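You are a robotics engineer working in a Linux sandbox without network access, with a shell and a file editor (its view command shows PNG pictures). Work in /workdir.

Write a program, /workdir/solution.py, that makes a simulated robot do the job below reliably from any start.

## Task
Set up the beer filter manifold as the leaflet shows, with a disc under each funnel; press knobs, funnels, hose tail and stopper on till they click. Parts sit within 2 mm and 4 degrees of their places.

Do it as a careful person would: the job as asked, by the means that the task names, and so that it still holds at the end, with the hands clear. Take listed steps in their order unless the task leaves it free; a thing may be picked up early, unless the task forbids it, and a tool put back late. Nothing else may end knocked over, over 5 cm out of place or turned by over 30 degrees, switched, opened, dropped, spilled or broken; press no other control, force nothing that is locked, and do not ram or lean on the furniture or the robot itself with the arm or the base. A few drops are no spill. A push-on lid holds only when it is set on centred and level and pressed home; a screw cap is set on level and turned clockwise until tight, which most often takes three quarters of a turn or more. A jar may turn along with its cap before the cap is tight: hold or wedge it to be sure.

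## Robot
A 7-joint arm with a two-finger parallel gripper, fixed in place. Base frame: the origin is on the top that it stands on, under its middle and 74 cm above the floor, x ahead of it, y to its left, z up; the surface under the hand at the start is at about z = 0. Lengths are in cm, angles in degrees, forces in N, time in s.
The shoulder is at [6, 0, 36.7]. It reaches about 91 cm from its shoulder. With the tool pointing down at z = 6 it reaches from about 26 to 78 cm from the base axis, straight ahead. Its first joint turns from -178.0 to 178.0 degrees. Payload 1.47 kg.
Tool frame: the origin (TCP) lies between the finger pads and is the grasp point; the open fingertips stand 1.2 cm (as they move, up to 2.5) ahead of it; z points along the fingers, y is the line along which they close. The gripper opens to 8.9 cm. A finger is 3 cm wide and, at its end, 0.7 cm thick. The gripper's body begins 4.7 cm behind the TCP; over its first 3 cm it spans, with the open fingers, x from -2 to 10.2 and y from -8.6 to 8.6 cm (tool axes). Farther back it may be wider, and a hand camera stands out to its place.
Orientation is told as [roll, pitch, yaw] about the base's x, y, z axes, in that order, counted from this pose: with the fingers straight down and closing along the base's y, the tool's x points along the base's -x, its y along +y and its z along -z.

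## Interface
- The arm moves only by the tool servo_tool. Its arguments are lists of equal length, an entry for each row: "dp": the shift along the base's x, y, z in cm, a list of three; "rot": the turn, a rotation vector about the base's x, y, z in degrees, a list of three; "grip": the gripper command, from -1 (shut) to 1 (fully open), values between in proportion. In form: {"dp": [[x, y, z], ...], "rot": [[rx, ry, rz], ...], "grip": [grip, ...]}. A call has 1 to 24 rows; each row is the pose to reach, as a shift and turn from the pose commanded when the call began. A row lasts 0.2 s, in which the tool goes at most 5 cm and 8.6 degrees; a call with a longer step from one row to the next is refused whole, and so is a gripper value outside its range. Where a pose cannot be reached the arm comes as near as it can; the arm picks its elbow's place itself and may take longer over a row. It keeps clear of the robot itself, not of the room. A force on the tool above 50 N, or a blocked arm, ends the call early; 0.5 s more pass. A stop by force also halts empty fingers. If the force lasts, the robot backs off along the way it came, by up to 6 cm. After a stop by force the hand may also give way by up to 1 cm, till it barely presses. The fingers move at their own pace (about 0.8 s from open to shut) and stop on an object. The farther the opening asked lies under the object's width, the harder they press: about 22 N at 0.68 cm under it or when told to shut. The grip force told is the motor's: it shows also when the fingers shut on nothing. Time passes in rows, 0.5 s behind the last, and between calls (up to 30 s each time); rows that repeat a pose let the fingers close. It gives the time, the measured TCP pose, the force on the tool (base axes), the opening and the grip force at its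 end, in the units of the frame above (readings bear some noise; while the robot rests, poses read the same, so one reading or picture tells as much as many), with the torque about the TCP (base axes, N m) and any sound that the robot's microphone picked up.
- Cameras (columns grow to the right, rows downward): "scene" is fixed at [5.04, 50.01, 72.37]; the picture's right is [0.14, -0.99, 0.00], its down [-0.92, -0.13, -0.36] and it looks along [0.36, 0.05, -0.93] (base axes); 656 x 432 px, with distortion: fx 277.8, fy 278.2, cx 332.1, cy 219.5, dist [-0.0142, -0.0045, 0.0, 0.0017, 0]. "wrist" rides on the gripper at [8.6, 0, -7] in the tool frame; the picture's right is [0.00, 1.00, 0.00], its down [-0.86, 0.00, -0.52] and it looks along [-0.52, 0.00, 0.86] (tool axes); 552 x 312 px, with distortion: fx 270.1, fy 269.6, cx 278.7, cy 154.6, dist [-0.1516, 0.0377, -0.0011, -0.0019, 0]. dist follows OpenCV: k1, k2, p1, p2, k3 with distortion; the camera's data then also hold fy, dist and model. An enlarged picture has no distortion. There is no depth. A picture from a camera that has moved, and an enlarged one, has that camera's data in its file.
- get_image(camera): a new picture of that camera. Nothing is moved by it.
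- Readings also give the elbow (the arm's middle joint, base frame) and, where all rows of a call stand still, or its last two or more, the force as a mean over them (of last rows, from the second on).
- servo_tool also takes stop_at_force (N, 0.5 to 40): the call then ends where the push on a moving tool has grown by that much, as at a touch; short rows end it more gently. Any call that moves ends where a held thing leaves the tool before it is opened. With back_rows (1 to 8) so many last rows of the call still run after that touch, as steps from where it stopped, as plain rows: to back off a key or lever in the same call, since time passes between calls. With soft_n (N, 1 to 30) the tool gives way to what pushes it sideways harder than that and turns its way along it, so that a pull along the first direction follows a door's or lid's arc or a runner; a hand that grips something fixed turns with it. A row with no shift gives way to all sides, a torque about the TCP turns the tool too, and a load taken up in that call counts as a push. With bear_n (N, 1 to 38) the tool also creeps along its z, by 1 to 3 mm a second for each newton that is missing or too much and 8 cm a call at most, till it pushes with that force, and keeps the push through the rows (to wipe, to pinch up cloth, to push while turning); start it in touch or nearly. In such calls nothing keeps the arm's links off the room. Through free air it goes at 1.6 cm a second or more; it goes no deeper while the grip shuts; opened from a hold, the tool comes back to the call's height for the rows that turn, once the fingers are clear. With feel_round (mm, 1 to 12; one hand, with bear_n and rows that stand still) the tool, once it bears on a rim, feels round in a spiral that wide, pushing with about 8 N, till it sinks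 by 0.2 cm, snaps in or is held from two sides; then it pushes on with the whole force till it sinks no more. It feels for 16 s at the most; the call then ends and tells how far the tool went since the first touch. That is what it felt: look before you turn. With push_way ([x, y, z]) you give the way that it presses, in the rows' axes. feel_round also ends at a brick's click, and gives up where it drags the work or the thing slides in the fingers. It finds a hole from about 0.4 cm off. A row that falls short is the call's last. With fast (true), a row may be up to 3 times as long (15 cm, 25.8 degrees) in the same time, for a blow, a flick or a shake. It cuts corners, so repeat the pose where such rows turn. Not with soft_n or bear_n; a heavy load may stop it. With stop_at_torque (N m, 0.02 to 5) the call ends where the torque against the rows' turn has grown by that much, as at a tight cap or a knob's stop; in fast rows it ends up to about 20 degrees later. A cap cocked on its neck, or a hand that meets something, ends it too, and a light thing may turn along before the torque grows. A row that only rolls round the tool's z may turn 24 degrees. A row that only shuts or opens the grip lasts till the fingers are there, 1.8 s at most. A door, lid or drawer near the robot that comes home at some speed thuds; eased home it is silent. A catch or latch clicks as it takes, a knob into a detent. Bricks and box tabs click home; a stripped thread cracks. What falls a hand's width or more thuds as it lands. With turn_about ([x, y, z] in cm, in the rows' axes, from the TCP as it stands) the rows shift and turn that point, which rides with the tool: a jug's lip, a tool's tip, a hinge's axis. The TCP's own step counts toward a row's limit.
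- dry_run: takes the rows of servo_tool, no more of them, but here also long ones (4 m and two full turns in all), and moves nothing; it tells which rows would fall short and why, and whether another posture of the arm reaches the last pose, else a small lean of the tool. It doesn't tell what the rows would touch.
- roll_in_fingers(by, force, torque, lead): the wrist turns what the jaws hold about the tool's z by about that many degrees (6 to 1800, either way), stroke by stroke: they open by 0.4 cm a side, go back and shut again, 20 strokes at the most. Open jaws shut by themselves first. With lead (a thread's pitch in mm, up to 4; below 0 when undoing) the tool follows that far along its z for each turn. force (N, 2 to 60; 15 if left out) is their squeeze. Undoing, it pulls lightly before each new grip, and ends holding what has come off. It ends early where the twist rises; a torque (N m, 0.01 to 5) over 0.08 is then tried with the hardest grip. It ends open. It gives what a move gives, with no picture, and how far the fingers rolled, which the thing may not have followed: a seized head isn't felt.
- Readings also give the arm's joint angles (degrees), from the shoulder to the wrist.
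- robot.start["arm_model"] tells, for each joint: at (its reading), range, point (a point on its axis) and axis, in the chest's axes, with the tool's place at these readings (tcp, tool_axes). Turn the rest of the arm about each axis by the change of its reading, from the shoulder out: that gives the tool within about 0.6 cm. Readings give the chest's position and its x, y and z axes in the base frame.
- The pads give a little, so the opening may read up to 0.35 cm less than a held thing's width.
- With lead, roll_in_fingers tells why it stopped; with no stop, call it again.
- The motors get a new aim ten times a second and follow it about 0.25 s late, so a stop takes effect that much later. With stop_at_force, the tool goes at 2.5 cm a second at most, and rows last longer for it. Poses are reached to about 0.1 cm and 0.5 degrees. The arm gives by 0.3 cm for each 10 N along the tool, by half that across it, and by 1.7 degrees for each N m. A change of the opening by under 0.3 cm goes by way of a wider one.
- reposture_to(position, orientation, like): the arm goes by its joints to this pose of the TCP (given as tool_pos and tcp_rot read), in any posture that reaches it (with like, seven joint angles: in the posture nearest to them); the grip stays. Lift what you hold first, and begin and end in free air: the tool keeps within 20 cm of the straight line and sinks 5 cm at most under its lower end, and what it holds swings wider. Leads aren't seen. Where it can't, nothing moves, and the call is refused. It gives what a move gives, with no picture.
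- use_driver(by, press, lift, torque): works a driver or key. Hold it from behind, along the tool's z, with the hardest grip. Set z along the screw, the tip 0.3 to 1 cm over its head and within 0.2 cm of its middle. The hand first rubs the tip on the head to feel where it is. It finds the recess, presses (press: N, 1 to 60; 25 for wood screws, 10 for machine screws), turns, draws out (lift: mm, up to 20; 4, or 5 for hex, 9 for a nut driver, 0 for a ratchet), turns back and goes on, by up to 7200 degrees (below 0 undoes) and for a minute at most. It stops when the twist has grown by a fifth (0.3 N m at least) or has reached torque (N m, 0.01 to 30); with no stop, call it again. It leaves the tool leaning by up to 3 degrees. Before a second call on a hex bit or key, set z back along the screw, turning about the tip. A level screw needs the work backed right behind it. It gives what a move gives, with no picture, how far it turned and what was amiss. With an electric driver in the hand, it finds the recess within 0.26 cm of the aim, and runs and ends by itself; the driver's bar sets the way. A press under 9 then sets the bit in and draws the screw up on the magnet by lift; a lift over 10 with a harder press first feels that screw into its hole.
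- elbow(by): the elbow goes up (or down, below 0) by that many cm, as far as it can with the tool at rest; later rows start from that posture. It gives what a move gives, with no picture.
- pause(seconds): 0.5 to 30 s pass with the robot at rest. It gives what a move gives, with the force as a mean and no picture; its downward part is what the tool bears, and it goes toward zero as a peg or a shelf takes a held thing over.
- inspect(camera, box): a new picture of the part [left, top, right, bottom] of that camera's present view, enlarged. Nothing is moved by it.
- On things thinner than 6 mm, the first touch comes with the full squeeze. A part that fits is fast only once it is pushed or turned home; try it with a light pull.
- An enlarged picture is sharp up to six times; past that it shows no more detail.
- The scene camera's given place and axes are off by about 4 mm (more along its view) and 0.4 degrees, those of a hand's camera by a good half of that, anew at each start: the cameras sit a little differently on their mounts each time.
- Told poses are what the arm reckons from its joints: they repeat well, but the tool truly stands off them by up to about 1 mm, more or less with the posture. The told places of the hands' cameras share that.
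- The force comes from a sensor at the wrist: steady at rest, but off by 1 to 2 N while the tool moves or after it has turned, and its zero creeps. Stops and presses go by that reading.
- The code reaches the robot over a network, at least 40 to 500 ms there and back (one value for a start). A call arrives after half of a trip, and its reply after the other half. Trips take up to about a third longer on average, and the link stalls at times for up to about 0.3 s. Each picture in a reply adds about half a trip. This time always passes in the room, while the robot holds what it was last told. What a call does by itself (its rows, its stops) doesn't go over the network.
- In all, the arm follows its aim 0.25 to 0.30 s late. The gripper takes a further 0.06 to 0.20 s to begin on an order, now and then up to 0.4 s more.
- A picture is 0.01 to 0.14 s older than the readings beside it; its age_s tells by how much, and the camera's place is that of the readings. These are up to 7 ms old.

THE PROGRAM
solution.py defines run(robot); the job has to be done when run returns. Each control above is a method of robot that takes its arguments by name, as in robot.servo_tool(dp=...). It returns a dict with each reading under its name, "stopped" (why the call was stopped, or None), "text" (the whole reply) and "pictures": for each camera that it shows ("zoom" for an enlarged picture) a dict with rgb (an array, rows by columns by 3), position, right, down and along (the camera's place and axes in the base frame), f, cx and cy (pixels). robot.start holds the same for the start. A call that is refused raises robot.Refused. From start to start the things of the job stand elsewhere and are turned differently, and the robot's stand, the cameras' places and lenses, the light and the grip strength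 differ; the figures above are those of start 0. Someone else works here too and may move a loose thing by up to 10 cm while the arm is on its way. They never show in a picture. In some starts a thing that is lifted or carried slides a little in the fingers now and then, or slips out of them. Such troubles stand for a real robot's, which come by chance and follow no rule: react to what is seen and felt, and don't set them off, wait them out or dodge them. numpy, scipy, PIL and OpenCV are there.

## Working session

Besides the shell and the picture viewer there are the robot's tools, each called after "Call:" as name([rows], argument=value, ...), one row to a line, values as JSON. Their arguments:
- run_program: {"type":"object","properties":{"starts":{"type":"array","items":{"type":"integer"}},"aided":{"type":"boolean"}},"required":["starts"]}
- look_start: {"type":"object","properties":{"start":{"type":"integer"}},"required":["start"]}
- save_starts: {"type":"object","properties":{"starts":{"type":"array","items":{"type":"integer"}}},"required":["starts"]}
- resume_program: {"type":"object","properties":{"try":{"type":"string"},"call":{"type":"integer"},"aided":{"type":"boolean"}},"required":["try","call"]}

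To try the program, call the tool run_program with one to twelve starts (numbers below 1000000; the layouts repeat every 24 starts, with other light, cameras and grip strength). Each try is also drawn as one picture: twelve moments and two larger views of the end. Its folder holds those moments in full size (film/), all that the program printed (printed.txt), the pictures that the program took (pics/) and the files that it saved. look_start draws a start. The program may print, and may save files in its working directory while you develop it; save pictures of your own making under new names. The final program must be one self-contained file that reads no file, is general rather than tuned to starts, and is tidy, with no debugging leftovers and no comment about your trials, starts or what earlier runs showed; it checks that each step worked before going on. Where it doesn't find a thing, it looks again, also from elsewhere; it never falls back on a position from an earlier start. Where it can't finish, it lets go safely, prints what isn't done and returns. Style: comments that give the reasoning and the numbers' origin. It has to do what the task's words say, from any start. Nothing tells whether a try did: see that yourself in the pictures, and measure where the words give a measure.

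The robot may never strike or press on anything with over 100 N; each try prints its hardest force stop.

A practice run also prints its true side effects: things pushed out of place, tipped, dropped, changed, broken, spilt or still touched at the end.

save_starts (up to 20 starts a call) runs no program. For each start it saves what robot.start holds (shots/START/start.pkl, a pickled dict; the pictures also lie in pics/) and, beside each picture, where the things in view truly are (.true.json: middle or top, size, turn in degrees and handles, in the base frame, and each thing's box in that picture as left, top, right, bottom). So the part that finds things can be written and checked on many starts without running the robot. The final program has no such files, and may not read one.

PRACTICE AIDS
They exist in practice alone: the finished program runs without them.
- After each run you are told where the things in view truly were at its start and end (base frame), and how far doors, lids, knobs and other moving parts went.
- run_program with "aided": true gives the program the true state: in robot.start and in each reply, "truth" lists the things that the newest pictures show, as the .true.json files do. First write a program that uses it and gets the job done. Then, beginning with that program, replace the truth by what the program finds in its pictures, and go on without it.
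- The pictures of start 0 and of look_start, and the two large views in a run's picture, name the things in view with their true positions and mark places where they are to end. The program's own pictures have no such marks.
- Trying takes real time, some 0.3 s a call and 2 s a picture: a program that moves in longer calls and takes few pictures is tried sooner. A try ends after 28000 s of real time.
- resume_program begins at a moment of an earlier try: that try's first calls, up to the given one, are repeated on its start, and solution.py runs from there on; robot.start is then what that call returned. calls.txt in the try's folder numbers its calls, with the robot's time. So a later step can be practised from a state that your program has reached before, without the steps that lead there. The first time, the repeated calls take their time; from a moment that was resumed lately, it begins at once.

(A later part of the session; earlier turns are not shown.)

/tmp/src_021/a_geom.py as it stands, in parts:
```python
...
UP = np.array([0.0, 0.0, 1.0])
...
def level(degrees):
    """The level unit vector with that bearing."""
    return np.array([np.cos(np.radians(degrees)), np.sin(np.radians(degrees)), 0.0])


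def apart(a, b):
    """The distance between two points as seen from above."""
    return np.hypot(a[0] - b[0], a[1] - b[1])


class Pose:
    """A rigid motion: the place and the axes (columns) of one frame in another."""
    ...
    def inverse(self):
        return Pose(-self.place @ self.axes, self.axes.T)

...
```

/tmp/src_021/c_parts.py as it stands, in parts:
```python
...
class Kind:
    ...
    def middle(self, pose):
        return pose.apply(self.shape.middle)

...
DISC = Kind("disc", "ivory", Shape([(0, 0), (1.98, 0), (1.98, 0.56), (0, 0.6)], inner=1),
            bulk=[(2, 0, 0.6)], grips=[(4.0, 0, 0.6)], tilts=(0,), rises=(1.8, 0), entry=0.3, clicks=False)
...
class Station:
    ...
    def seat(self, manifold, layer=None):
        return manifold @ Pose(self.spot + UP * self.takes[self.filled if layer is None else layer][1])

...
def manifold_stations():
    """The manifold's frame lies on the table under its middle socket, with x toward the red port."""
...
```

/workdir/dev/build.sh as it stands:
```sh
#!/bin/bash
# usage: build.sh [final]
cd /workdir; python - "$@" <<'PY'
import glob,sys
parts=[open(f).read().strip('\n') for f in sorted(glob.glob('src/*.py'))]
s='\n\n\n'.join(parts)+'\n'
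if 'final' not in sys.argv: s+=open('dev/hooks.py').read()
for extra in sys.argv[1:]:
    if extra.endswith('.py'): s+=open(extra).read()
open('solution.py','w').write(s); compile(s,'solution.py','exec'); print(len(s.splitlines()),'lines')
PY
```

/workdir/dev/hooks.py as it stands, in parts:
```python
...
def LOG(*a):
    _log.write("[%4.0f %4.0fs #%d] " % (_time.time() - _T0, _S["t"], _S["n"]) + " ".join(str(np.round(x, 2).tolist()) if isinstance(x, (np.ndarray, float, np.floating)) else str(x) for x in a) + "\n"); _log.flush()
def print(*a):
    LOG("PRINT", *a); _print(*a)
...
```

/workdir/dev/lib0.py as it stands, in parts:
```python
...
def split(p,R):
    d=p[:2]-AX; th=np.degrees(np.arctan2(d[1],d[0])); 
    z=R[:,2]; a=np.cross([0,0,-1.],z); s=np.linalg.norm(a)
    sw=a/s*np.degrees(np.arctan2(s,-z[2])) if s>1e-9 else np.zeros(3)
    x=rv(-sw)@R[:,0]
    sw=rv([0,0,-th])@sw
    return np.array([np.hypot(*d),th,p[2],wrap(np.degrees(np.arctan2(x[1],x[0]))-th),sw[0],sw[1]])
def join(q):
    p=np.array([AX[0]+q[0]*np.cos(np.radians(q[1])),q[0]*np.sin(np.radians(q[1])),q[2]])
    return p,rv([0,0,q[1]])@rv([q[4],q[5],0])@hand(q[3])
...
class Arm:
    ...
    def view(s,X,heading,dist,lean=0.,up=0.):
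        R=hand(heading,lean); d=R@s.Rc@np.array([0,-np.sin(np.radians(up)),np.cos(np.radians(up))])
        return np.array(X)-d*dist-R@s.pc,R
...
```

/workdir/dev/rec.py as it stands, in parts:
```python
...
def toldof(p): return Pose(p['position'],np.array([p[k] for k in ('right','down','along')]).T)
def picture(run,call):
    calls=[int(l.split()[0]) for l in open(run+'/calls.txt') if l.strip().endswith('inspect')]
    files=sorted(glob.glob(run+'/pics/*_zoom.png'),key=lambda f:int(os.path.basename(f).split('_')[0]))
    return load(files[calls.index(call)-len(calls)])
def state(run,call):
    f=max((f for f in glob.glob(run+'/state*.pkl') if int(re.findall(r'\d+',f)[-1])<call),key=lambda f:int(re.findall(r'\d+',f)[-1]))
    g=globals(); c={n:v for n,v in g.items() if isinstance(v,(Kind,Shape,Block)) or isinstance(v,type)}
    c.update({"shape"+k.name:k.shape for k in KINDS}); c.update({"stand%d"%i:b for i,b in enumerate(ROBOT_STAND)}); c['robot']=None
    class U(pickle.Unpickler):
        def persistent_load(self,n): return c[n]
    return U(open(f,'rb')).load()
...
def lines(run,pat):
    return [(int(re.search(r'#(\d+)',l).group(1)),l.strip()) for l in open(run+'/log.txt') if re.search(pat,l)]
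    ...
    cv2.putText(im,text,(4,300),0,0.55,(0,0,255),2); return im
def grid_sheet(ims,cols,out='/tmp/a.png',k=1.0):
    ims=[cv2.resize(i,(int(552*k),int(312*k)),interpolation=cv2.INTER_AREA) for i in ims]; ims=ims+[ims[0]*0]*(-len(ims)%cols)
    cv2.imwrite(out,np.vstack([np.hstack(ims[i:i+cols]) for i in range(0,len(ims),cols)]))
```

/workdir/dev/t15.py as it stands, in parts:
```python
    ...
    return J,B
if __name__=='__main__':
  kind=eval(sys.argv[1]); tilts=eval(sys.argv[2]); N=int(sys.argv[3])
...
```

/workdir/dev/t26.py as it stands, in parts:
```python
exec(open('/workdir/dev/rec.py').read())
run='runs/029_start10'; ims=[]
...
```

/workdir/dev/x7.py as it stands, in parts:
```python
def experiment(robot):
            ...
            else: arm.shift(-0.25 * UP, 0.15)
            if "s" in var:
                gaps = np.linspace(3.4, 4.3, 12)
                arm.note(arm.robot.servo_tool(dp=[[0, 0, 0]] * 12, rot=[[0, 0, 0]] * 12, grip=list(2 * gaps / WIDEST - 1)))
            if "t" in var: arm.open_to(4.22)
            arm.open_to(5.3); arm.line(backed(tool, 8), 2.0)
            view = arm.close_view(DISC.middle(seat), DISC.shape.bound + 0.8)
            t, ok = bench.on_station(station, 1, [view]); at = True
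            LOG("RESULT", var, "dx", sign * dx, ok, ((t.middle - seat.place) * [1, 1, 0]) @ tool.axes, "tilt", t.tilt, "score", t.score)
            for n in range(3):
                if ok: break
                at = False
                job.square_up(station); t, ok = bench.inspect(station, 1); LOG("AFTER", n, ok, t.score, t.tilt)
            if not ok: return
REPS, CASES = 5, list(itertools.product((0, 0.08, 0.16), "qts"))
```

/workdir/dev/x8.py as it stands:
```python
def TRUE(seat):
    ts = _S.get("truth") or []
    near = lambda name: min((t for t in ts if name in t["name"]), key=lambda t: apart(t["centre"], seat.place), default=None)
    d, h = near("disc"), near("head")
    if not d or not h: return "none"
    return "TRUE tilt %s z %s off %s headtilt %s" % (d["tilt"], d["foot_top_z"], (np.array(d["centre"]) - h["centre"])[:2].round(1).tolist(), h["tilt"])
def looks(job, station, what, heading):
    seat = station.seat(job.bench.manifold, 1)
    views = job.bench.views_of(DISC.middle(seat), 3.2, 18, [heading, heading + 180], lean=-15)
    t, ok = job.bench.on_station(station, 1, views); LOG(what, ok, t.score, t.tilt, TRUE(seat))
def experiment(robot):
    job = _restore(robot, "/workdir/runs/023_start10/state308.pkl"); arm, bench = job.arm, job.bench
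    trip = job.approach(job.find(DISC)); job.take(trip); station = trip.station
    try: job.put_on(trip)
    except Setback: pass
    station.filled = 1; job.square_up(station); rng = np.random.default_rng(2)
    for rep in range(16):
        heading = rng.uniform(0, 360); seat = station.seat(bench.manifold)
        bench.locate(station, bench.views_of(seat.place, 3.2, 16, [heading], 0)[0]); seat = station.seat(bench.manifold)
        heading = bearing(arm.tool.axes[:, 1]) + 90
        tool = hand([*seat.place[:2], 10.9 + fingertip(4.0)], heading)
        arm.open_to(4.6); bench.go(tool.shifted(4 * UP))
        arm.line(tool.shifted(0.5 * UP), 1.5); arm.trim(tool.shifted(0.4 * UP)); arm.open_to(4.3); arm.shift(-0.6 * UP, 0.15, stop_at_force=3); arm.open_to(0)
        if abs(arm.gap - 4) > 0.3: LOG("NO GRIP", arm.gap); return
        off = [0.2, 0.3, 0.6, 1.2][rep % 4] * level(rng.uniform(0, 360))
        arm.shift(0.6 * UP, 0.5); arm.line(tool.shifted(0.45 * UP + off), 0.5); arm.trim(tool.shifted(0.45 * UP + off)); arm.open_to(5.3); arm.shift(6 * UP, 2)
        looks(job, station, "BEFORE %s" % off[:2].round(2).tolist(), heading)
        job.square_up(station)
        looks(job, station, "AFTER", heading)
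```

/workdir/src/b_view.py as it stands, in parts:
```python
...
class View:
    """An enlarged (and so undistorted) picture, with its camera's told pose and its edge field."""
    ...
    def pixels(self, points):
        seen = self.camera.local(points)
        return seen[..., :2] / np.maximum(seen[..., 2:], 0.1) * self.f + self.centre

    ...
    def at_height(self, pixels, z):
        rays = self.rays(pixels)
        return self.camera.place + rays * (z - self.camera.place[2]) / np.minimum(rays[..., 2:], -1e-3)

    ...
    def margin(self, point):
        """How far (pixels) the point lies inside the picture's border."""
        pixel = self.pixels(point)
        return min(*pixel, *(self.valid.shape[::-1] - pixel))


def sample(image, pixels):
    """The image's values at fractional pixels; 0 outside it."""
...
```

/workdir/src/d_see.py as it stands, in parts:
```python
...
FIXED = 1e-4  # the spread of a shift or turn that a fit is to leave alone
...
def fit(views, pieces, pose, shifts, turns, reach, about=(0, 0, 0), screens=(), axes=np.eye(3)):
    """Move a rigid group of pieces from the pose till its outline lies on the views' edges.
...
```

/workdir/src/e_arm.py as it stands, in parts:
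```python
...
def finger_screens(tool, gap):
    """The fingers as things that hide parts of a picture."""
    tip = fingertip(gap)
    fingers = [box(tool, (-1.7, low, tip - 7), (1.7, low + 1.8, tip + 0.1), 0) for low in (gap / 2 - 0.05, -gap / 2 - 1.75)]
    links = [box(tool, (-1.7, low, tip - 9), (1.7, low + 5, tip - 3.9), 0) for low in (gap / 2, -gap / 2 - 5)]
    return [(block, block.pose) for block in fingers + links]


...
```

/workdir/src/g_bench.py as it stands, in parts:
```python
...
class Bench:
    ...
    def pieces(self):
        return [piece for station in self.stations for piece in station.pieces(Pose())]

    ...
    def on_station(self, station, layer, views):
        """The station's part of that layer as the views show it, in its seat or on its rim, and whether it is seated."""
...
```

Call:
resume_program(try="023_start10", call=308, aided=true)

```text
start 10: the program ran to its end; ended at 990 s after 475 calls; force stops 0; side effects: mf disc0 is still touched; picture: runs/030_start10/film.png
truly, at the start (base frame, cm): filter manifold middle [31.7, 2.4, 4.1], turned -91.0 degrees; filter head middle [44.9, -41.7, 2.7], turned -111.0 degrees; sintered disc middle [26.6, -24.7, 2.1], turned -74.0 degrees; funnel lid middle [24.8, 32.5, 1.4], turned -100.0 degrees; filter head middle [12.6, -26.1, 3.7], turned -64.0 degrees; sintered disc middle [28.9, -32.3, 2.1], turned -74.0 degrees; funnel lid middle [45.4, 18.7, 1.4], turned -127.0 degrees; filter head middle [11.9, -43.5, 2.7], turned -136.0 degrees; sintered disc middle [31.1, -40.0, 2.1], turned -74.0 degrees; funnel lid middle [35.4, 37.7, 1.4], turned -86.0 degrees; filter funnel middle [45.3, 6.5, 3.4], turned 21.0 degrees; valve knob middle [17.8, 30.6, 1.0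], turned -109.0 degrees; filter funnel middle [18.9, 23.5, 3.4], turned -48.0 degrees; valve knob middle [23.9, 41.3, 1.0], turned -117.0 degrees; filter funnel middle [11.8, 47.7, 3.4], turned -142.0 degrees; valve knob middle [42.3, 44.5, 1.0], turned 175.0 degrees
truly, at the end (base frame, cm): filter manifold middle [31.6, 2.5, 4.1], turned -91.0 degrees; filter head middle [31.8, 2.4, 8.3], turned -84.0 degrees; sintered disc middle [32.0, 12.0, 10.9], turned -14.0 degrees; funnel lid middle [24.8, 32.5, 1.4], turned -100.0 degrees; filter head middle [32.0, 11.9, 8.3], turned -104.0 degrees; funnel lid middle [45.4, 18.7, 1.4], turned -127.0 degrees; filter head middle [31.7, -7.1, 8.3], turned -101.0 degrees; sintered disc middle [31.1, -40.0, 2.1], turned -74.0 degrees; funnel lid middle [35.4, 37.7, 1.4], turned -86.0 degrees; filter funnel middle [45.3, 6.5, 3.4], turned 21.0 degrees; valve knob middle [26.7, 12.0, 5.8], turned -38.0 degrees; filter funnel middle [19.0, 16.3, 3.4], turned -54.0 degrees; valve knob middle [26.6, 2.5, 5.8], turned 143.0 degrees; filter funnel middle [11.8, 47.7, 3.4], turned -142.0 degrees; valve knob middle [26.5, -7.0, 5.8], turned 139.0 degrees; hose tail middle [31.6, -13.0, 7.5], turned 159.0 degrees
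```

```bash
cd /workdir; d=$(ls -d runs/0* | tail -1); grep -E "BEFORE|AFTER|GRIP|Error|Trace|STOP" $d/log.txt | cut -c12-170
```

```text
 #386] BEFORE [-0.06, 0.19] True 0.86 0.18 TRUE tilt 0 z [10.6, 11.2] off [0.0, 0.0] headtilt 0
 #421] AFTER True 0.79 0.7 TRUE tilt 0 z [10.6, 11.2] off [0.0, 0.0] headtilt 0
 #445] BEFORE [0.25, 0.16] False 0.84 5.03 TRUE tilt 5 z [10.5, 11.6] off [0.2, 0.1] headtilt 0
 #477] AFTER True 0.69 2.23 TRUE tilt 0 z [10.6, 11.2] off [-0.1, 0.0] headtilt 0
 #504] BEFORE [-0.08, -0.59] False 0.67 6.53 TRUE tilt 7 z [10.6, 11.7] off [-0.1, -0.6] headtilt 0
 #532] AFTER True 0.76 0.24 TRUE tilt 0 z [10.6, 11.2] off [-0.1, -0.1] headtilt 0
 #558] BEFORE [1.13, 0.41] False 0.75 0.25 TRUE tilt 0 z [10.9, 11.5] off [1.0, 0.3] headtilt 0
 #590] AFTER True 0.81 0.52 TRUE tilt 0 z [10.6, 11.2] off [0.0, 0.0] headtilt 0
 #616] BEFORE [-0.11, -0.17] True 0.79 0.42 TRUE tilt 0 z [10.6, 11.2] off [0.0, 0.0] headtilt 0
 #647] AFTER True 0.81 0.17 TRUE tilt 0 z [10.6, 11.2] off [-0.1, 0.0] headtilt 0
 #674] BEFORE [0.18, 0.24] True 0.83 0.06 TRUE tilt 0 z [10.6, 11.2] off [0.0, 0.1] headtilt 0
 #707] AFTER True 0.83 0.43 TRUE tilt 0 z [10.6, 11.2] off [-0.1, -0.1] headtilt 0
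 #734] BEFORE [-0.29, -0.52] False 0.78 6.81 TRUE tilt 7 z [10.5, 11.7] off [-0.3, -0.4] headtilt 0
 #769] AFTER True 0.84 0.07 TRUE tilt 0 z [10.6, 11.2] off [0.0, 0.0] headtilt 0
 #782] NO GRIP 0.0
```

```bash
cd /workdir && cat > dev/t27.py <<'E'
exec(open('/workdir/dev/rec.py').read())
run='runs/030_start10'; ims=[]
calls=[int(l.split()[0]) for l in open(run+'/calls.txt') if l.strip().endswith('inspect')]
for n,l in lines(run,'AFTER|BEFORE')[:8]:
  i=calls.index(n+1)
  for c in calls[i-1:i+1]:
    p=picture(run,c); im=np.ascontiguousarray(p['rgb'][...,::-1]).copy()
    im=cv2.resize(im[20:300,110:440],None,fx=1.2,fy=1.2); cv2.putText(im,str(c)+l[l.index('TRUE')+4:][:8],(4,20),0,0.6,(0,0,255),2); ims.append(im)
cv2.imwrite('/tmp/a.png',np.vstack([np.hstack(ims[i:i+4]) for i in (0,4,8,12)]))
E
python dev/t27.py
```

```text
(no output)
```

View /tmp/a.png

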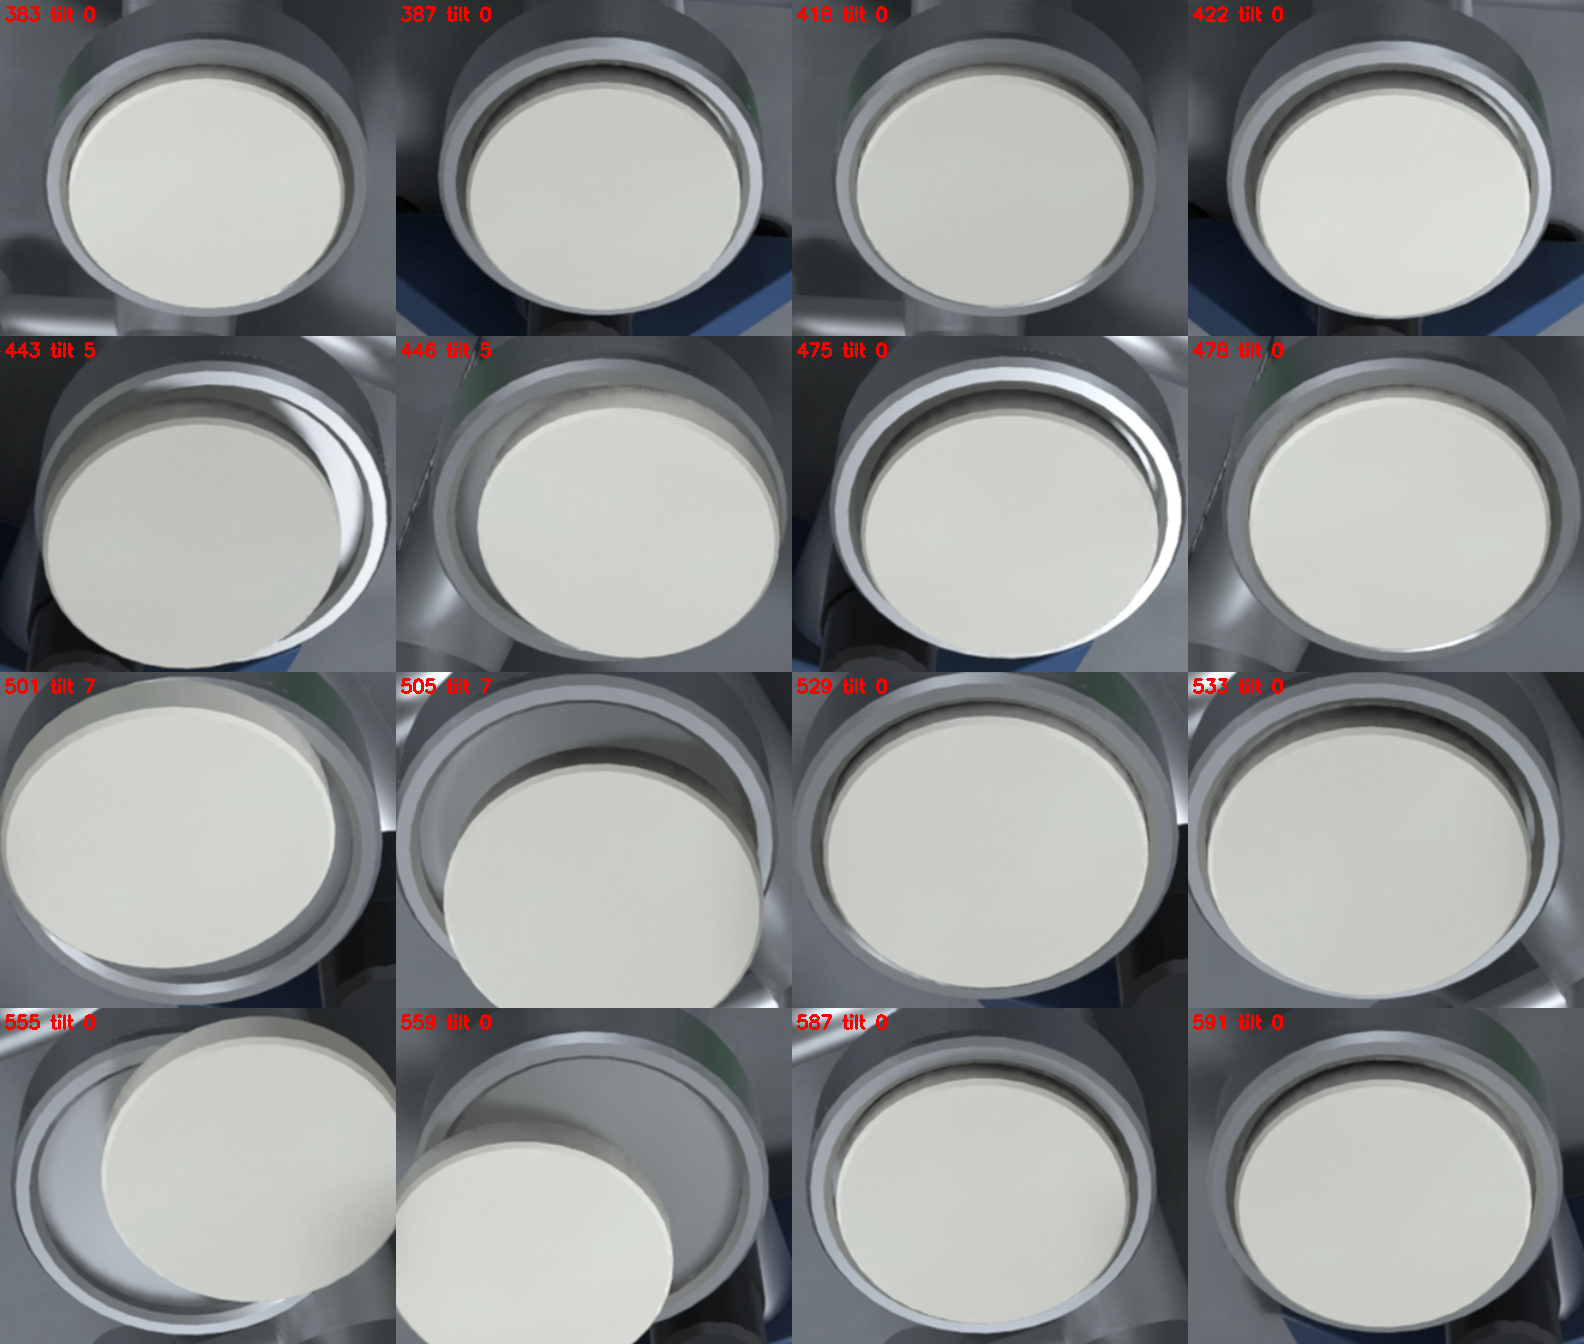

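```bash
cd /workdir && python - <<'E'
s=open('dev/x7.py').read(); t=open('dev/x8.py').read()
s=t[:t.index('def looks')]+s
s=s.replace('''"tilt", t.tilt, "score", t.score)
''','''"tilt", t.tilt, "score", t.score, TRUE(seat))
            ok = "tilt 0 z [10.6" in TRUE(seat) or "tilt 1 z [10.6" in TRUE(seat)
''').replace('''LOG("AFTER", n, ok, t.score, t.tilt)''','''LOG("AFTER", n, ok, t.score, t.tilt, TRUE(seat)); ok = "tilt 0 z [10.6" in TRUE(seat)''')
s=s.replace('REPS, CASES = 5, list(itertools.product((0, 0.08, 0.16), "qts"))','REPS, CASES = 4, list(itertools.product((0, 0.1, 0.2), "qt"))')
open('dev/x7.py','w').write(s)
E
dev/build.sh dev/x7.py
```

```text
1885 lines
```

Call:
resume_program(try="023_start10", call=308, aided=true)

```text
start 10: the program ran to its end; ended at 1288 s after 684 calls; force stops 0; side effects: none; picture: runs/031_start10/film.png
truly, at the start (base frame, cm): filter manifold middle [31.7, 2.4, 4.1], turned -91.0 degrees; filter head middle [44.9, -41.7, 2.7], turned -111.0 degrees; sintered disc middle [26.6, -24.7, 2.1], turned -74.0 degrees; funnel lid middle [24.8, 32.5, 1.4], turned -100.0 degrees; filter head middle [12.6, -26.1, 3.7], turned -64.0 degrees; sintered disc middle [28.9, -32.3, 2.1], turned -74.0 degrees; funnel lid middle [45.4, 18.7, 1.4], turned -127.0 degrees; filter head middle [11.9, -43.5, 2.7], turned -136.0 degrees; sintered disc middle [31.1, -40.0, 2.1], turned -74.0 degrees; funnel lid middle [35.4, 37.7, 1.4], turned -86.0 degrees; filter funnel middle [45.3, 6.5, 3.4], turned 21.0 degrees; valve knob middle [17.8, 30.6, 1.0], turned -109.0 degrees; filter funnel middle [18.9, 23.5, 3.4], turned -48.0 degrees; valve knob middle [23.9, 41.3, 1.0], turned -117.0 degrees; filter funnel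 middle [11.8, 47.7, 3.4], turned -142.0 degrees; valve knob middle [42.3, 44.5, 1.0], turned 175.0 degrees
truly, at the end (base frame, cm): filter manifold middle [31.6, 2.5, 4.1], turned -91.0 degrees; filter head middle [31.9, 2.4, 8.3], turned -84.0 degrees; sintered disc middle [32.0, 11.9, 10.9], turned -10.0 degrees; funnel lid middle [24.8, 32.5, 1.4], turned -100.0 degrees; filter head middle [32.0, 12.0, 8.3], turned -102.0 degrees; sintered disc middle [28.9, -32.3, 2.1], turned -74.0 degrees; funnel lid middle [45.4, 18.7, 1.4], turned -127.0 degrees; sintered disc middle [31.1, -40.0, 2.1], turned -74.0 degrees; funnel lid middle [35.4, 37.7, 1.4], turned -86.0 degrees; filter funnel middle [45.3, 6.5, 3.4], turned 21.0 degrees; valve knob middle [26.7, 12.0, 5.8], turned -38.0 degrees; filter funnel middle [19.0, 16.3, 3.4], turned -54.0 degrees; filter funnel middle [11.8, 47.7, 3.4], turned -142.0 degrees; end stopper middle [32.0, 18.0, 6.6], turned -115.0 degrees; manifold leaflet middle [61.9, 3.0, 13.3], turned -90.0 degrees
```

```bash
cd /workdir; d=$(ls -d runs/0* | tail -1); grep -E "RESULT|AFTER|GRIP|Error|Trace|STOP" $d/log.txt | cut -c12-170
```

```text
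 #364] RESULT q dx 0 True [0.04, -0.0, 0.0] tilt 0.34 score 0.83 TRUE tilt 0 z [10.6, 11.2] off [0.0, 0.1] headtilt 0
 #389] RESULT t dx 0 True [-0.01, 0.05, 0.0] tilt 0.53 score 0.91 TRUE tilt 0 z [10.6, 11.2] off [0.0, 0.0] headtilt 0
 #412] RESULT q dx 0.1 True [-0.09, -0.1, 0.0] tilt 0.71 score 0.92 TRUE tilt 0 z [10.6, 11.2] off [-0.1, 0.0] headtilt 0
 #437] RESULT t dx 0.1 True [-0.11, -0.03, 0.0] tilt 0.63 score 0.92 TRUE tilt 0 z [10.6, 11.2] off [-0.1, 0.0] headtilt 0
 #460] RESULT q dx -0.2 False [0.19, 0.0, 0.0] tilt 2.16 score 0.87 TRUE tilt 5 z [10.6, 11.6] off [0.3, 0.1] headtilt 0
 #493] AFTER 0 True 0.91 0.39 TRUE tilt 0 z [10.6, 11.2] off [0.0, 0.0] headtilt 0
 #517] RESULT t dx -0.2 True [-0.16, -0.01, 0.0] tilt 0.68 score 0.91 TRUE tilt 0 z [10.6, 11.2] off [0.0, 0.0] headtilt 0
 #539] RESULT q dx 0 True [0.03, -0.02, 0.0] tilt 0.26 score 0.84 TRUE tilt 0 z [10.6, 11.2] off [0.1, 0.0] headtilt 0
 #564] RESULT t dx 0 True [-0.06, 0.04, 0.0] tilt 0.33 score 0.94 TRUE tilt 0 z [10.6, 11.2] off [0.1, 0.0] headtilt 0
 #588] RESULT q dx -0.1 True [-0.03, 0.09, 0.0] tilt 0.7 score 0.91 TRUE tilt 0 z [10.6, 11.2] off [0.1, 0.0] headtilt 0
 #611] RESULT t dx -0.1 True [-0.15, -0.05, 0.0] tilt 0.83 score 0.91 TRUE tilt 0 z [10.6, 11.2] off [0.0, 0.1] headtilt 0
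 #635] RESULT q dx 0.2 True [-0.23, 0.02, 0.0] tilt 0.7 score 0.89 TRUE tilt 0 z [10.6, 11.2] off [-0.1, 0.0] headtilt 0
 #660] RESULT t dx -0.2 True [-0.19, -0.05, 0.0] tilt 0.45 score 0.92 TRUE tilt 0 z [10.6, 11.2] off [-0.1, 0.1] headtilt 0
 #678] RESULT q dx 0 True [-0.16, -0.03, 0.0] tilt 0.84 score 0.9 TRUE tilt 0 z [10.6, 11.2] off [0.0, -0.1] headtilt 0
 #700] RESULT t dx 0 False [-0.22, -0.02, 0.0] tilt 2.9 score 0.84 TRUE tilt 0 z [10.6, 11.2] off [-0.1, 0.1] headtilt 0
 #724] RESULT q dx -0.1 True [-0.15, -0.01, 0.0] tilt 1.18 score 0.93 TRUE tilt 0 z [10.6, 11.2] off [0.0, 0.0] headtilt 0
 #748] RESULT t dx -0.1 True [-0.03, -0.05, 0.0] tilt 0.22 score 0.81 TRUE tilt 0 z [10.6, 11.2] off [0.0, 0.0] headtilt 0
 #771] RESULT q dx 0.2 False [0.17, -0.04, 0.0] tilt 0.75 score 0.78 TRUE tilt 6 z [10.6, 11.7] off [0.5, 0.0] headtilt 0
 #806] AFTER 0 True 0.95 0.25 TRUE tilt 0 z [10.6, 11.2] off [0.0, -0.1] headtilt 0
 #828] RESULT t dx 0.2 False [-0.19, 0.03, 0.0] tilt 3.14 score 0.8 TRUE tilt 0 z [10.6, 11.2] off [-0.1, 0.0] headtilt 0
 #843] RESULT q dx 0 True [-0.15, 0.02, 0.0] tilt 0.64 score 0.93 TRUE tilt 0 z [10.6, 11.2] off [0.0, 0.0] headtilt 0
 #868] RESULT t dx 0 True [-0.08, 0.0, 0.0] tilt 0.43 score 0.91 TRUE tilt 0 z [10.6, 11.2] off [0.0, -0.1] headtilt 0
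 #891] RESULT q dx 0.1 True [-0.08, 0.04, 0.0] tilt 0.31 score 0.9 TRUE tilt 0 z [10.6, 11.2] off [0.0, 0.0] headtilt 0
 #914] RESULT t dx 0.1 True [0.01, 0.04, 0.0] tilt 0.38 score 0.94 TRUE tilt 0 z [10.6, 11.2] off [0.1, 0.0] headtilt 0
 #936] RESULT q dx 0.2 True [-0.02, -0.05, 0.0] tilt 0.36 score 0.77 TRUE tilt 0 z [10.6, 11.2] off [0.0, 0.0] headtilt 0
 #961] RESULT t dx 0.2 True [0.12, 0.08, 0.0] tilt 0.77 score 0.74 TRUE tilt 5 z [10.5, 11.6] off [0.2, -0.2] headtilt 0
 #991] AFTER 0 True 0.92 0.31 TRUE tilt 0 z [10.6, 11.2] off [0.0, -0.1] headtilt 0
```

```bash
cd /workdir && cat > dev/t28.py <<'E'
"""labelled disc checks"""
exec(open('/workdir/dev/rec.py').read())
import copy
def cases():
    out=[]
    def calls_of(run): return [int(l.split()[0]) for l in open(run+'/calls.txt') if l.strip().endswith('inspect')]
    base=state('runs/023_start10',309)
    for run,pat in (('runs/031_start10','RESULT|AFTER'),('runs/030_start10','BEFORE|AFTER')):
        cs=calls_of(run)
        for n,l in lines(run,pat):
            m=re.search(r'TRUE tilt (\d+) z \[([\d.]+)',l); seated=m.group(1)=='0' and m.group(2)=='10.6'
            i=cs.index(n+1)
            for c in (cs[i:i+1] if 'RESULT' in l else cs[i-1:i+1]): out.append((run,c,base,5,seated,m.group(1)))
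    for s in (9,10,11,29):
        run=f'runs/023_start{s}'
        for n,l in lines(run,'(check|below) disc'):
            job=state(run,n); out.append((run,n,job,None,'True' in l,'?'))
    return out
def setup(run,c,job,index):
    job=copy.copy(job); b=job.bench=copy.copy(job.bench); b.arm=copy.copy(job.arm); b.arm.load=None; b.stations=manifold_stations()
    p=picture(run,c); told=toldof(p); tool=told@job.arm.mount.inverse()
    v=View(p,told,job.arm.rig,finger_screens(tool,5.4))
    st=max(b.stations[5:],key=lambda s:v.margin(s.seat(b.manifold,1).place)); st.filled=1
    b.manifold=fit([v],st.pieces(Pose()),b.manifold,(0.5,0.5,FIXED),[FIXED]*3,0.3,st.seat(Pose()).place,[(DISC.shape,st.seat(b.manifold))])[0]
    return b,st,v
def masked(view,point,thr=0.35,grow=11):
    v=copy.copy(view)
    calm=cv2.erode((np.linalg.norm(view.field,axis=2)<thr).astype(np.uint8),np.ones((3,3),np.uint8))
    labels=cv2.connectedComponents(calm,connectivity=4)[1]
    near=sample(labels.astype(np.float32),view.pixels(point+np.array([0.5*level(a) for a in range(0,360,20)])).round()).astype(int)
    patch=(labels==np.bincount(near[near>0],minlength=1).argmax()).astype(np.uint8)
    v.field=view.field*cv2.dilate(patch,cv2.getStructuringElement(cv2.MORPH_ELLIPSE,(grow,grow)))[...,None]; v.patch=patch
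    return v
if __name__=='__main__':
    ims=[]
    for run,c,job,index,seated,tt in cases():
        b,st,v=setup(run,c,job,index); seat=st.seat(b.manifold); mid=DISC.middle(seat)
        m=masked(v,seat.place+0.6*UP); row=[]
        for vv in (v,m):
            t,ok=b.on_station(st,1,[vv]); row.append('%5s s%.2f dz%5.2f off%.2f t%.1f'%(ok,t.score,t.middle[2]-mid[2],apart(vv.at_height(vv.pixels(t.middle),mid[2]),mid),t.tilt))
        print(run[5:],c,'%5s'%seated,tt,'|',' | '.join(row),flush=True)
        im=np.ascontiguousarray(v.picture['rgb'][...,::-1]).copy(); im[m.patch>0]=im[m.patch>0]*[1,0.7,1]; cv2.putText(im,str(c),(4,30),0,1,(0,0,255),2); ims.append(im)
    grid_sheet(ims,10,'/tmp/a.png',0.3)
E
OMP_NUM_THREADS=1 python dev/t28.py
```

```text
031_start10 365  True 0 |  True s0.83 dz 0.05 off0.06 t0.4 | False s0.50 dz-0.10 off0.05 t3.7
031_start10 390  True 0 |  True s0.81 dz 0.05 off0.05 t0.6 | False s0.49 dz-0.20 off0.05 t0.9
031_start10 413  True 0 |  True s0.92 dz-0.05 off0.07 t1.0 |  True s0.70 dz-0.10 off0.11 t1.8
031_start10 438  True 0 |  True s0.90 dz-0.02 off0.05 t0.8 |  True s0.47 dz-0.13 off0.09 t1.6
031_start10 461 False 5 | False s0.87 dz 0.36 off0.15 t2.1 | False s0.62 dz-0.10 off0.17 t5.2
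031_start10 490  True 0 | False s0.87 dz 0.25 off0.11 t4.3 | False s0.54 dz-0.02 off0.04 t2.7
031_start10 494  True 0 |  True s0.83 dz 0.02 off0.02 t0.6 | False s0.65 dz-0.42 off0.04 t0.8
031_start10 518  True 0 |  True s0.90 dz-0.03 off0.04 t0.8 |  True s0.63 dz-0.12 off0.08 t1.5
031_start10 540  True 0 |  True s0.87 dz 0.06 off0.10 t0.4 | False s0.35 dz-0.11 off0.08 t2.1
031_start10 565  True 0 |  True s0.85 dz 0.06 off0.05 t0.4 |  True s0.54 dz-0.08 off0.01 t1.4
031_start10 589  True 0 |  True s0.85 dz 0.03 off0.08 t0.8 |  True s0.42 dz-0.12 off0.05 t0.9
031_start10 612  True 0 |  True s0.91 dz-0.08 off0.10 t1.0 |  True s0.70 dz-0.15 off0.13 t1.8
031_start10 636  True 0 |  True s0.89 dz-0.02 off0.09 t0.8 | False s0.59 dz-0.20 off0.13 t1.2
031_start10 661  True 0 |  True s0.92 dz-0.04 off0.08 t0.7 |  True s0.55 dz-0.09 off0.12 t2.0
031_start10 679  True 0 |  True s0.89 dz-0.01 off0.03 t1.0 |  True s0.54 dz-0.13 off0.07 t1.2
031_start10 701  True 0 |  True s0.93 dz-0.03 off0.11 t0.8 |  True s0.69 dz-0.09 off0.16 t1.7
031_start10 725  True 0 |  True s0.92 dz-0.01 off0.03 t1.4 |  True s0.58 dz-0.11 off0.07 t1.4
031_start10 749  True 0 |  True s0.81 dz 0.07 off0.03 t0.0 |  True s0.47 dz-0.10 off0.03 t1.7
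031_start10 772 False 6 | False s0.68 dz 0.41 off0.09 t3.8 | False s0.57 dz-0.11 off0.32 t6.5
031_start10 803  True 0 |  True s0.91 dz 0.03 off0.10 t0.1 | False s0.50 dz 0.00 off0.10 t2.9
031_start10 807  True 0 |  True s0.92 dz 0.03 off0.10 t0.7 | False s0.62 dz-0.41 off0.03 t1.7
031_start10 829  True 0 |  True s0.88 dz-0.03 off0.11 t0.7 | False s0.52 dz-0.20 off0.15 t1.2
031_start10 844  True 0 |  True s0.92 dz-0.02 off0.05 t0.8 |  True s0.56 dz-0.13 off0.10 t1.6
031_start10 869  True 0 |  True s0.81 dz 0.05 off0.04 t0.5 |  True s0.51 dz-0.11 off0.04 t1.7
031_start10 892  True 0 |  True s0.76 dz 0.02 off0.03 t1.0 |  True s0.43 dz-0.10 off0.10 t1.1
031_start10 915  True 0 |  True s0.85 dz 0.09 off0.07 t0.4 |  True s0.41 dz-0.07 off0.02 t1.7
031_start10 937  True 0 |  True s0.77 dz 0.05 off0.03 t0.4 |  True s0.42 dz-0.08 off0.05 t2.2
031_start10 962 False 5 | False s0.76 dz 0.17 off0.22 t4.5 | False s0.57 dz-0.25 off0.18 t4.1
031_start10 988  True 0 |  True s0.96 dz 0.02 off0.05 t0.3 | False s0.49 dz 0.00 off0.07 t2.8
031_start10 992  True 0 |  True s0.86 dz 0.01 off0.05 t0.5 | False s0.61 dz-0.42 off0.05 t0.3
030_start10 383  True 0 |  True s0.94 dz 0.03 off0.04 t0.5 | False s0.62 dz-0.26 off0.02 t0.1
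030_start10 387  True 0 |  True s0.80 dz 0.03 off0.05 t0.7 | False s0.69 dz-0.24 off0.11 t0.3
030_start10 418  True 0 |  True s0.94 dz 0.04 off0.09 t0.5 | False s0.64 dz-0.30 off0.02 t0.5
030_start10 422  True 0 |  True s0.85 dz-0.02 off0.11 t2.0 | False s0.63 dz-0.29 off0.17 t1.7
030_start10 443 False 5 | False s0.68 dz 0.29 off0.37 t6.1 | False s0.49 dz-0.12 off0.35 t3.3
030_start10 446 False 5 | False s0.94 dz 0.17 off0.29 t4.7 | False s0.60 dz-0.04 off0.30 t4.8
030_start10 475  True 0 |  True s0.83 dz 0.02 off0.13 t2.0 | False s0.70 dz-0.28 off0.14 t0.5
030_start10 478  True 0 |  True s0.93 dz 0.01 off0.09 t0.5 | False s0.65 dz-0.17 off0.04 t1.1
030_start10 501 False 7 | False s0.82 dz 0.19 off0.44 t6.3 | False s0.73 dz-0.13 off0.40 t6.7
030_start10 505 False 7 | False s0.77 dz 0.31 off0.78 t6.3 | False s0.51 dz-0.06 off0.82 t7.9
030_start10 529  True 0 |  True s0.92 dz 0.02 off0.07 t0.5 | False s0.74 dz-0.34 off0.01 t0.6
030_start10 533  True 0 |  True s0.76 dz 0.05 off0.11 t1.9 | False s0.59 dz-0.28 off0.12 t5.0
030_start10 555 False 0 | False s0.89 dz 0.32 off0.89 t0.5 | False s0.54 dz 0.00 off0.89 t0.6
030_start10 559 False 0 | False s0.39 dz 0.91 off0.21 t5.8 | False s0.01 dz 0.37 off0.63 t6.4
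030_start10 587  True 0 |  True s0.89 dz 0.07 off0.05 t0.6 | False s0.77 dz-0.28 off0.04 t0.3
030_start10 591  True 0 |  True s0.82 dz 0.01 off0.04 t0.7 | False s0.70 dz-0.35 off0.10 t0.8
030_start10 613  True 0 |  True s0.93 dz 0.00 off0.03 t0.6 | False s0.68 dz-0.20 off0.09 t0.6
030_start10 617  True 0 |  True s0.90 dz 0.02 off0.03 t0.5 | False s0.70 dz-0.32 off0.04 t0.7
030_start10 644  True 0 |  True s0.92 dz-0.01 off0.07 t0.6 | False s0.66 dz-0.25 off0.07 t0.4
030_start10 648  True 0 | False s0.83 dz 0.32 off0.14 t3.4 | False s0.74 dz-0.33 off0.09 t0.7
030_start10 671  True 0 |  True s0.99 dz-0.04 off0.06 t0.4 |  True s0.51 dz-0.01 off0.07 t2.3
030_start10 675  True 0 | False s0.81 dz 0.28 off0.11 t3.6 |  True s0.58 dz-0.07 off0.08 t1.5
030_start10 704  True 0 |  True s0.94 dz 0.02 off0.09 t0.4 |  True s0.57 dz-0.00 off0.10 t2.5
030_start10 708  True 0 | False s0.77 dz 0.27 off0.14 t2.0 |  True s0.57 dz-0.15 off0.12 t1.0
030_start10 731 False 7 | False s0.84 dz 0.23 off0.51 t6.9 | False s0.29 dz 0.03 off0.48 t6.4
030_start10 735 False 7 | False s0.39 dz 0.25 off0.56 t6.8 | False s0.23 dz-0.12 off0.57 t6.4
030_start10 766  True 0 |  True s0.91 dz 0.01 off0.03 t0.4 | False s0.23 dz 0.26 off0.09 t4.6
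030_start10 770  True 0 |  True s0.75 dz 0.04 off0.04 t0.2 | False s0.73 dz-0.23 off0.05 t0.4
023_start9 359 False ? | False s0.80 dz 0.57 off0.39 t3.7 | False s0.08 dz-0.21 off0.50 t3.4
023_start9 365 False ? | False s0.88 dz 0.22 off0.68 t7.2 | False s0.00 dz 0.00 off0.00 t0.0
023_start9 388  True ? |  True s0.99 dz-0.04 off0.04 t0.4 | False s0.00 dz 0.00 off0.00 t0.0
023_start9 421 False ? | False s0.93 dz 0.25 off0.89 t8.9 | False s0.00 dz 0.00 off0.00 t0.0
023_start9 427 False ? | False s0.92 dz 0.20 off0.77 t7.4 | False s0.00 dz 0.00 off0.00 t0.0
023_start9 452  True ? | False s0.88 dz 0.20 off0.11 t3.7 | False s0.24 dz 0.18 off0.05 t3.5
023_start9 481  True ? |  True s0.88 dz-0.01 off0.03 t0.5 | False s0.02 dz 0.08 off0.20 t0.6
023_start9 496  True ? | False s0.70 dz 0.14 off0.01 t4.1 | False s0.00 dz 0.00 off0.00 t0.0
023_start9 525  True ? |  True s0.77 dz 0.01 off0.04 t0.8 | False s0.00 dz 0.00 off0.00 t0.0
023_start9 553  True ? |  True s0.73 dz 0.01 off0.04 t0.9 | False s0.00 dz 0.00 off0.00 t0.0
023_start10 337 False ? | False s0.87 dz 0.13 off0.75 t7.5 | False s0.52 dz-0.13 off0.70 t8.1
023_start10 343 False ? | False s0.91 dz 0.27 off0.97 t8.6 | False s0.67 dz 0.02 off1.00 t8.9
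023_start10 367 False ? | False s0.90 dz 0.12 off0.22 t3.9 | False s0.71 dz-0.23 off0.24 t4.2
023_start10 419  True ? |  True s0.97 dz-0.02 off0.02 t0.8 | False s0.72 dz-0.40 off0.09 t1.7
023_start10 445  True ? |  True s0.98 dz-0.07 off0.03 t0.9 | False s0.75 dz-0.42 off0.08 t1.1
023_start10 471  True ? |  True s0.96 dz-0.02 off0.07 t0.9 |  True s0.59 dz-0.14 off0.05 t1.9
023_start10 487  True ? |  True s0.71 dz 0.03 off0.03 t1.6 | False s0.00 dz 0.00 off0.00 t0.0
023_start10 534  True ? |  True s0.96 dz-0.04 off0.03 t1.5 | False s0.60 dz-0.08 off0.03 t5.9
023_start10 562  True ? |  True s0.75 dz 0.06 off0.07 t2.3 | False s0.00 dz 0.00 off0.00 t0.0
023_start11 355  True ? |  True s0.98 dz-0.06 off0.06 t0.7 | False s0.00 dz 0.19 off0.22 t5.9
023_start11 384  True ? |  True s0.88 dz-0.03 off0.05 t0.6 | False s0.00 dz 0.00 off0.00 t0.0
023_start11 412  True ? |  True s0.99 dz-0.05 off0.01 t0.7 | False s0.00 dz 0.00 off0.00 t0.0
023_start11 429  True ? |  True s0.77 dz-0.09 off0.06 t1.7 | False s0.00 dz 0.00 off0.00 t0.0
023_start11 457  True ? |  True s0.97 dz-0.03 off0.05 t0.8 | False s0.16 dz 0.21 off0.17 t11.3
023_start11 485  True ? |  True s0.99 dz-0.05 off0.01 t0.6 | False s0.16 dz-0.16 off0.07 t5.0
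023_start29 336 False ? | False s0.85 dz 0.06 off0.42 t6.4 | False s0.88 dz-0.30 off0.37 t6.2
023_start29 342 False ? | False s0.91 dz 0.14 off0.59 t6.6 | False s0.62 dz-0.31 off0.59 t4.6
023_start29 369  True ? |  True s0.87 dz-0.01 off0.02 t0.3 | False s0.46 dz-0.09 off0.06 t2.8
023_start29 400  True ? |  True s0.99 dz-0.04 off0.05 t0.2 | False s0.51 dz-0.30 off0.12 t0.5
023_start29 428  True ? |  True s0.99 dz-0.04 off0.08 t0.2 | False s0.64 dz-0.33 off0.11 t0.7
023_start29 445  True ? |  True s0.82 dz-0.07 off0.03 t0.6 | False s0.29 dz-0.25 off0.05 t2.9
023_start29 475  True ? |  True s0.98 dz-0.09 off0.05 t0.7 | False s0.00 dz-0.96 off0.08 t5.7
023_start29 506  True ? |  True s0.99 dz-0.08 off0.08 t0.2 | False s0.69 dz-0.25 off0.06 t3.7
```

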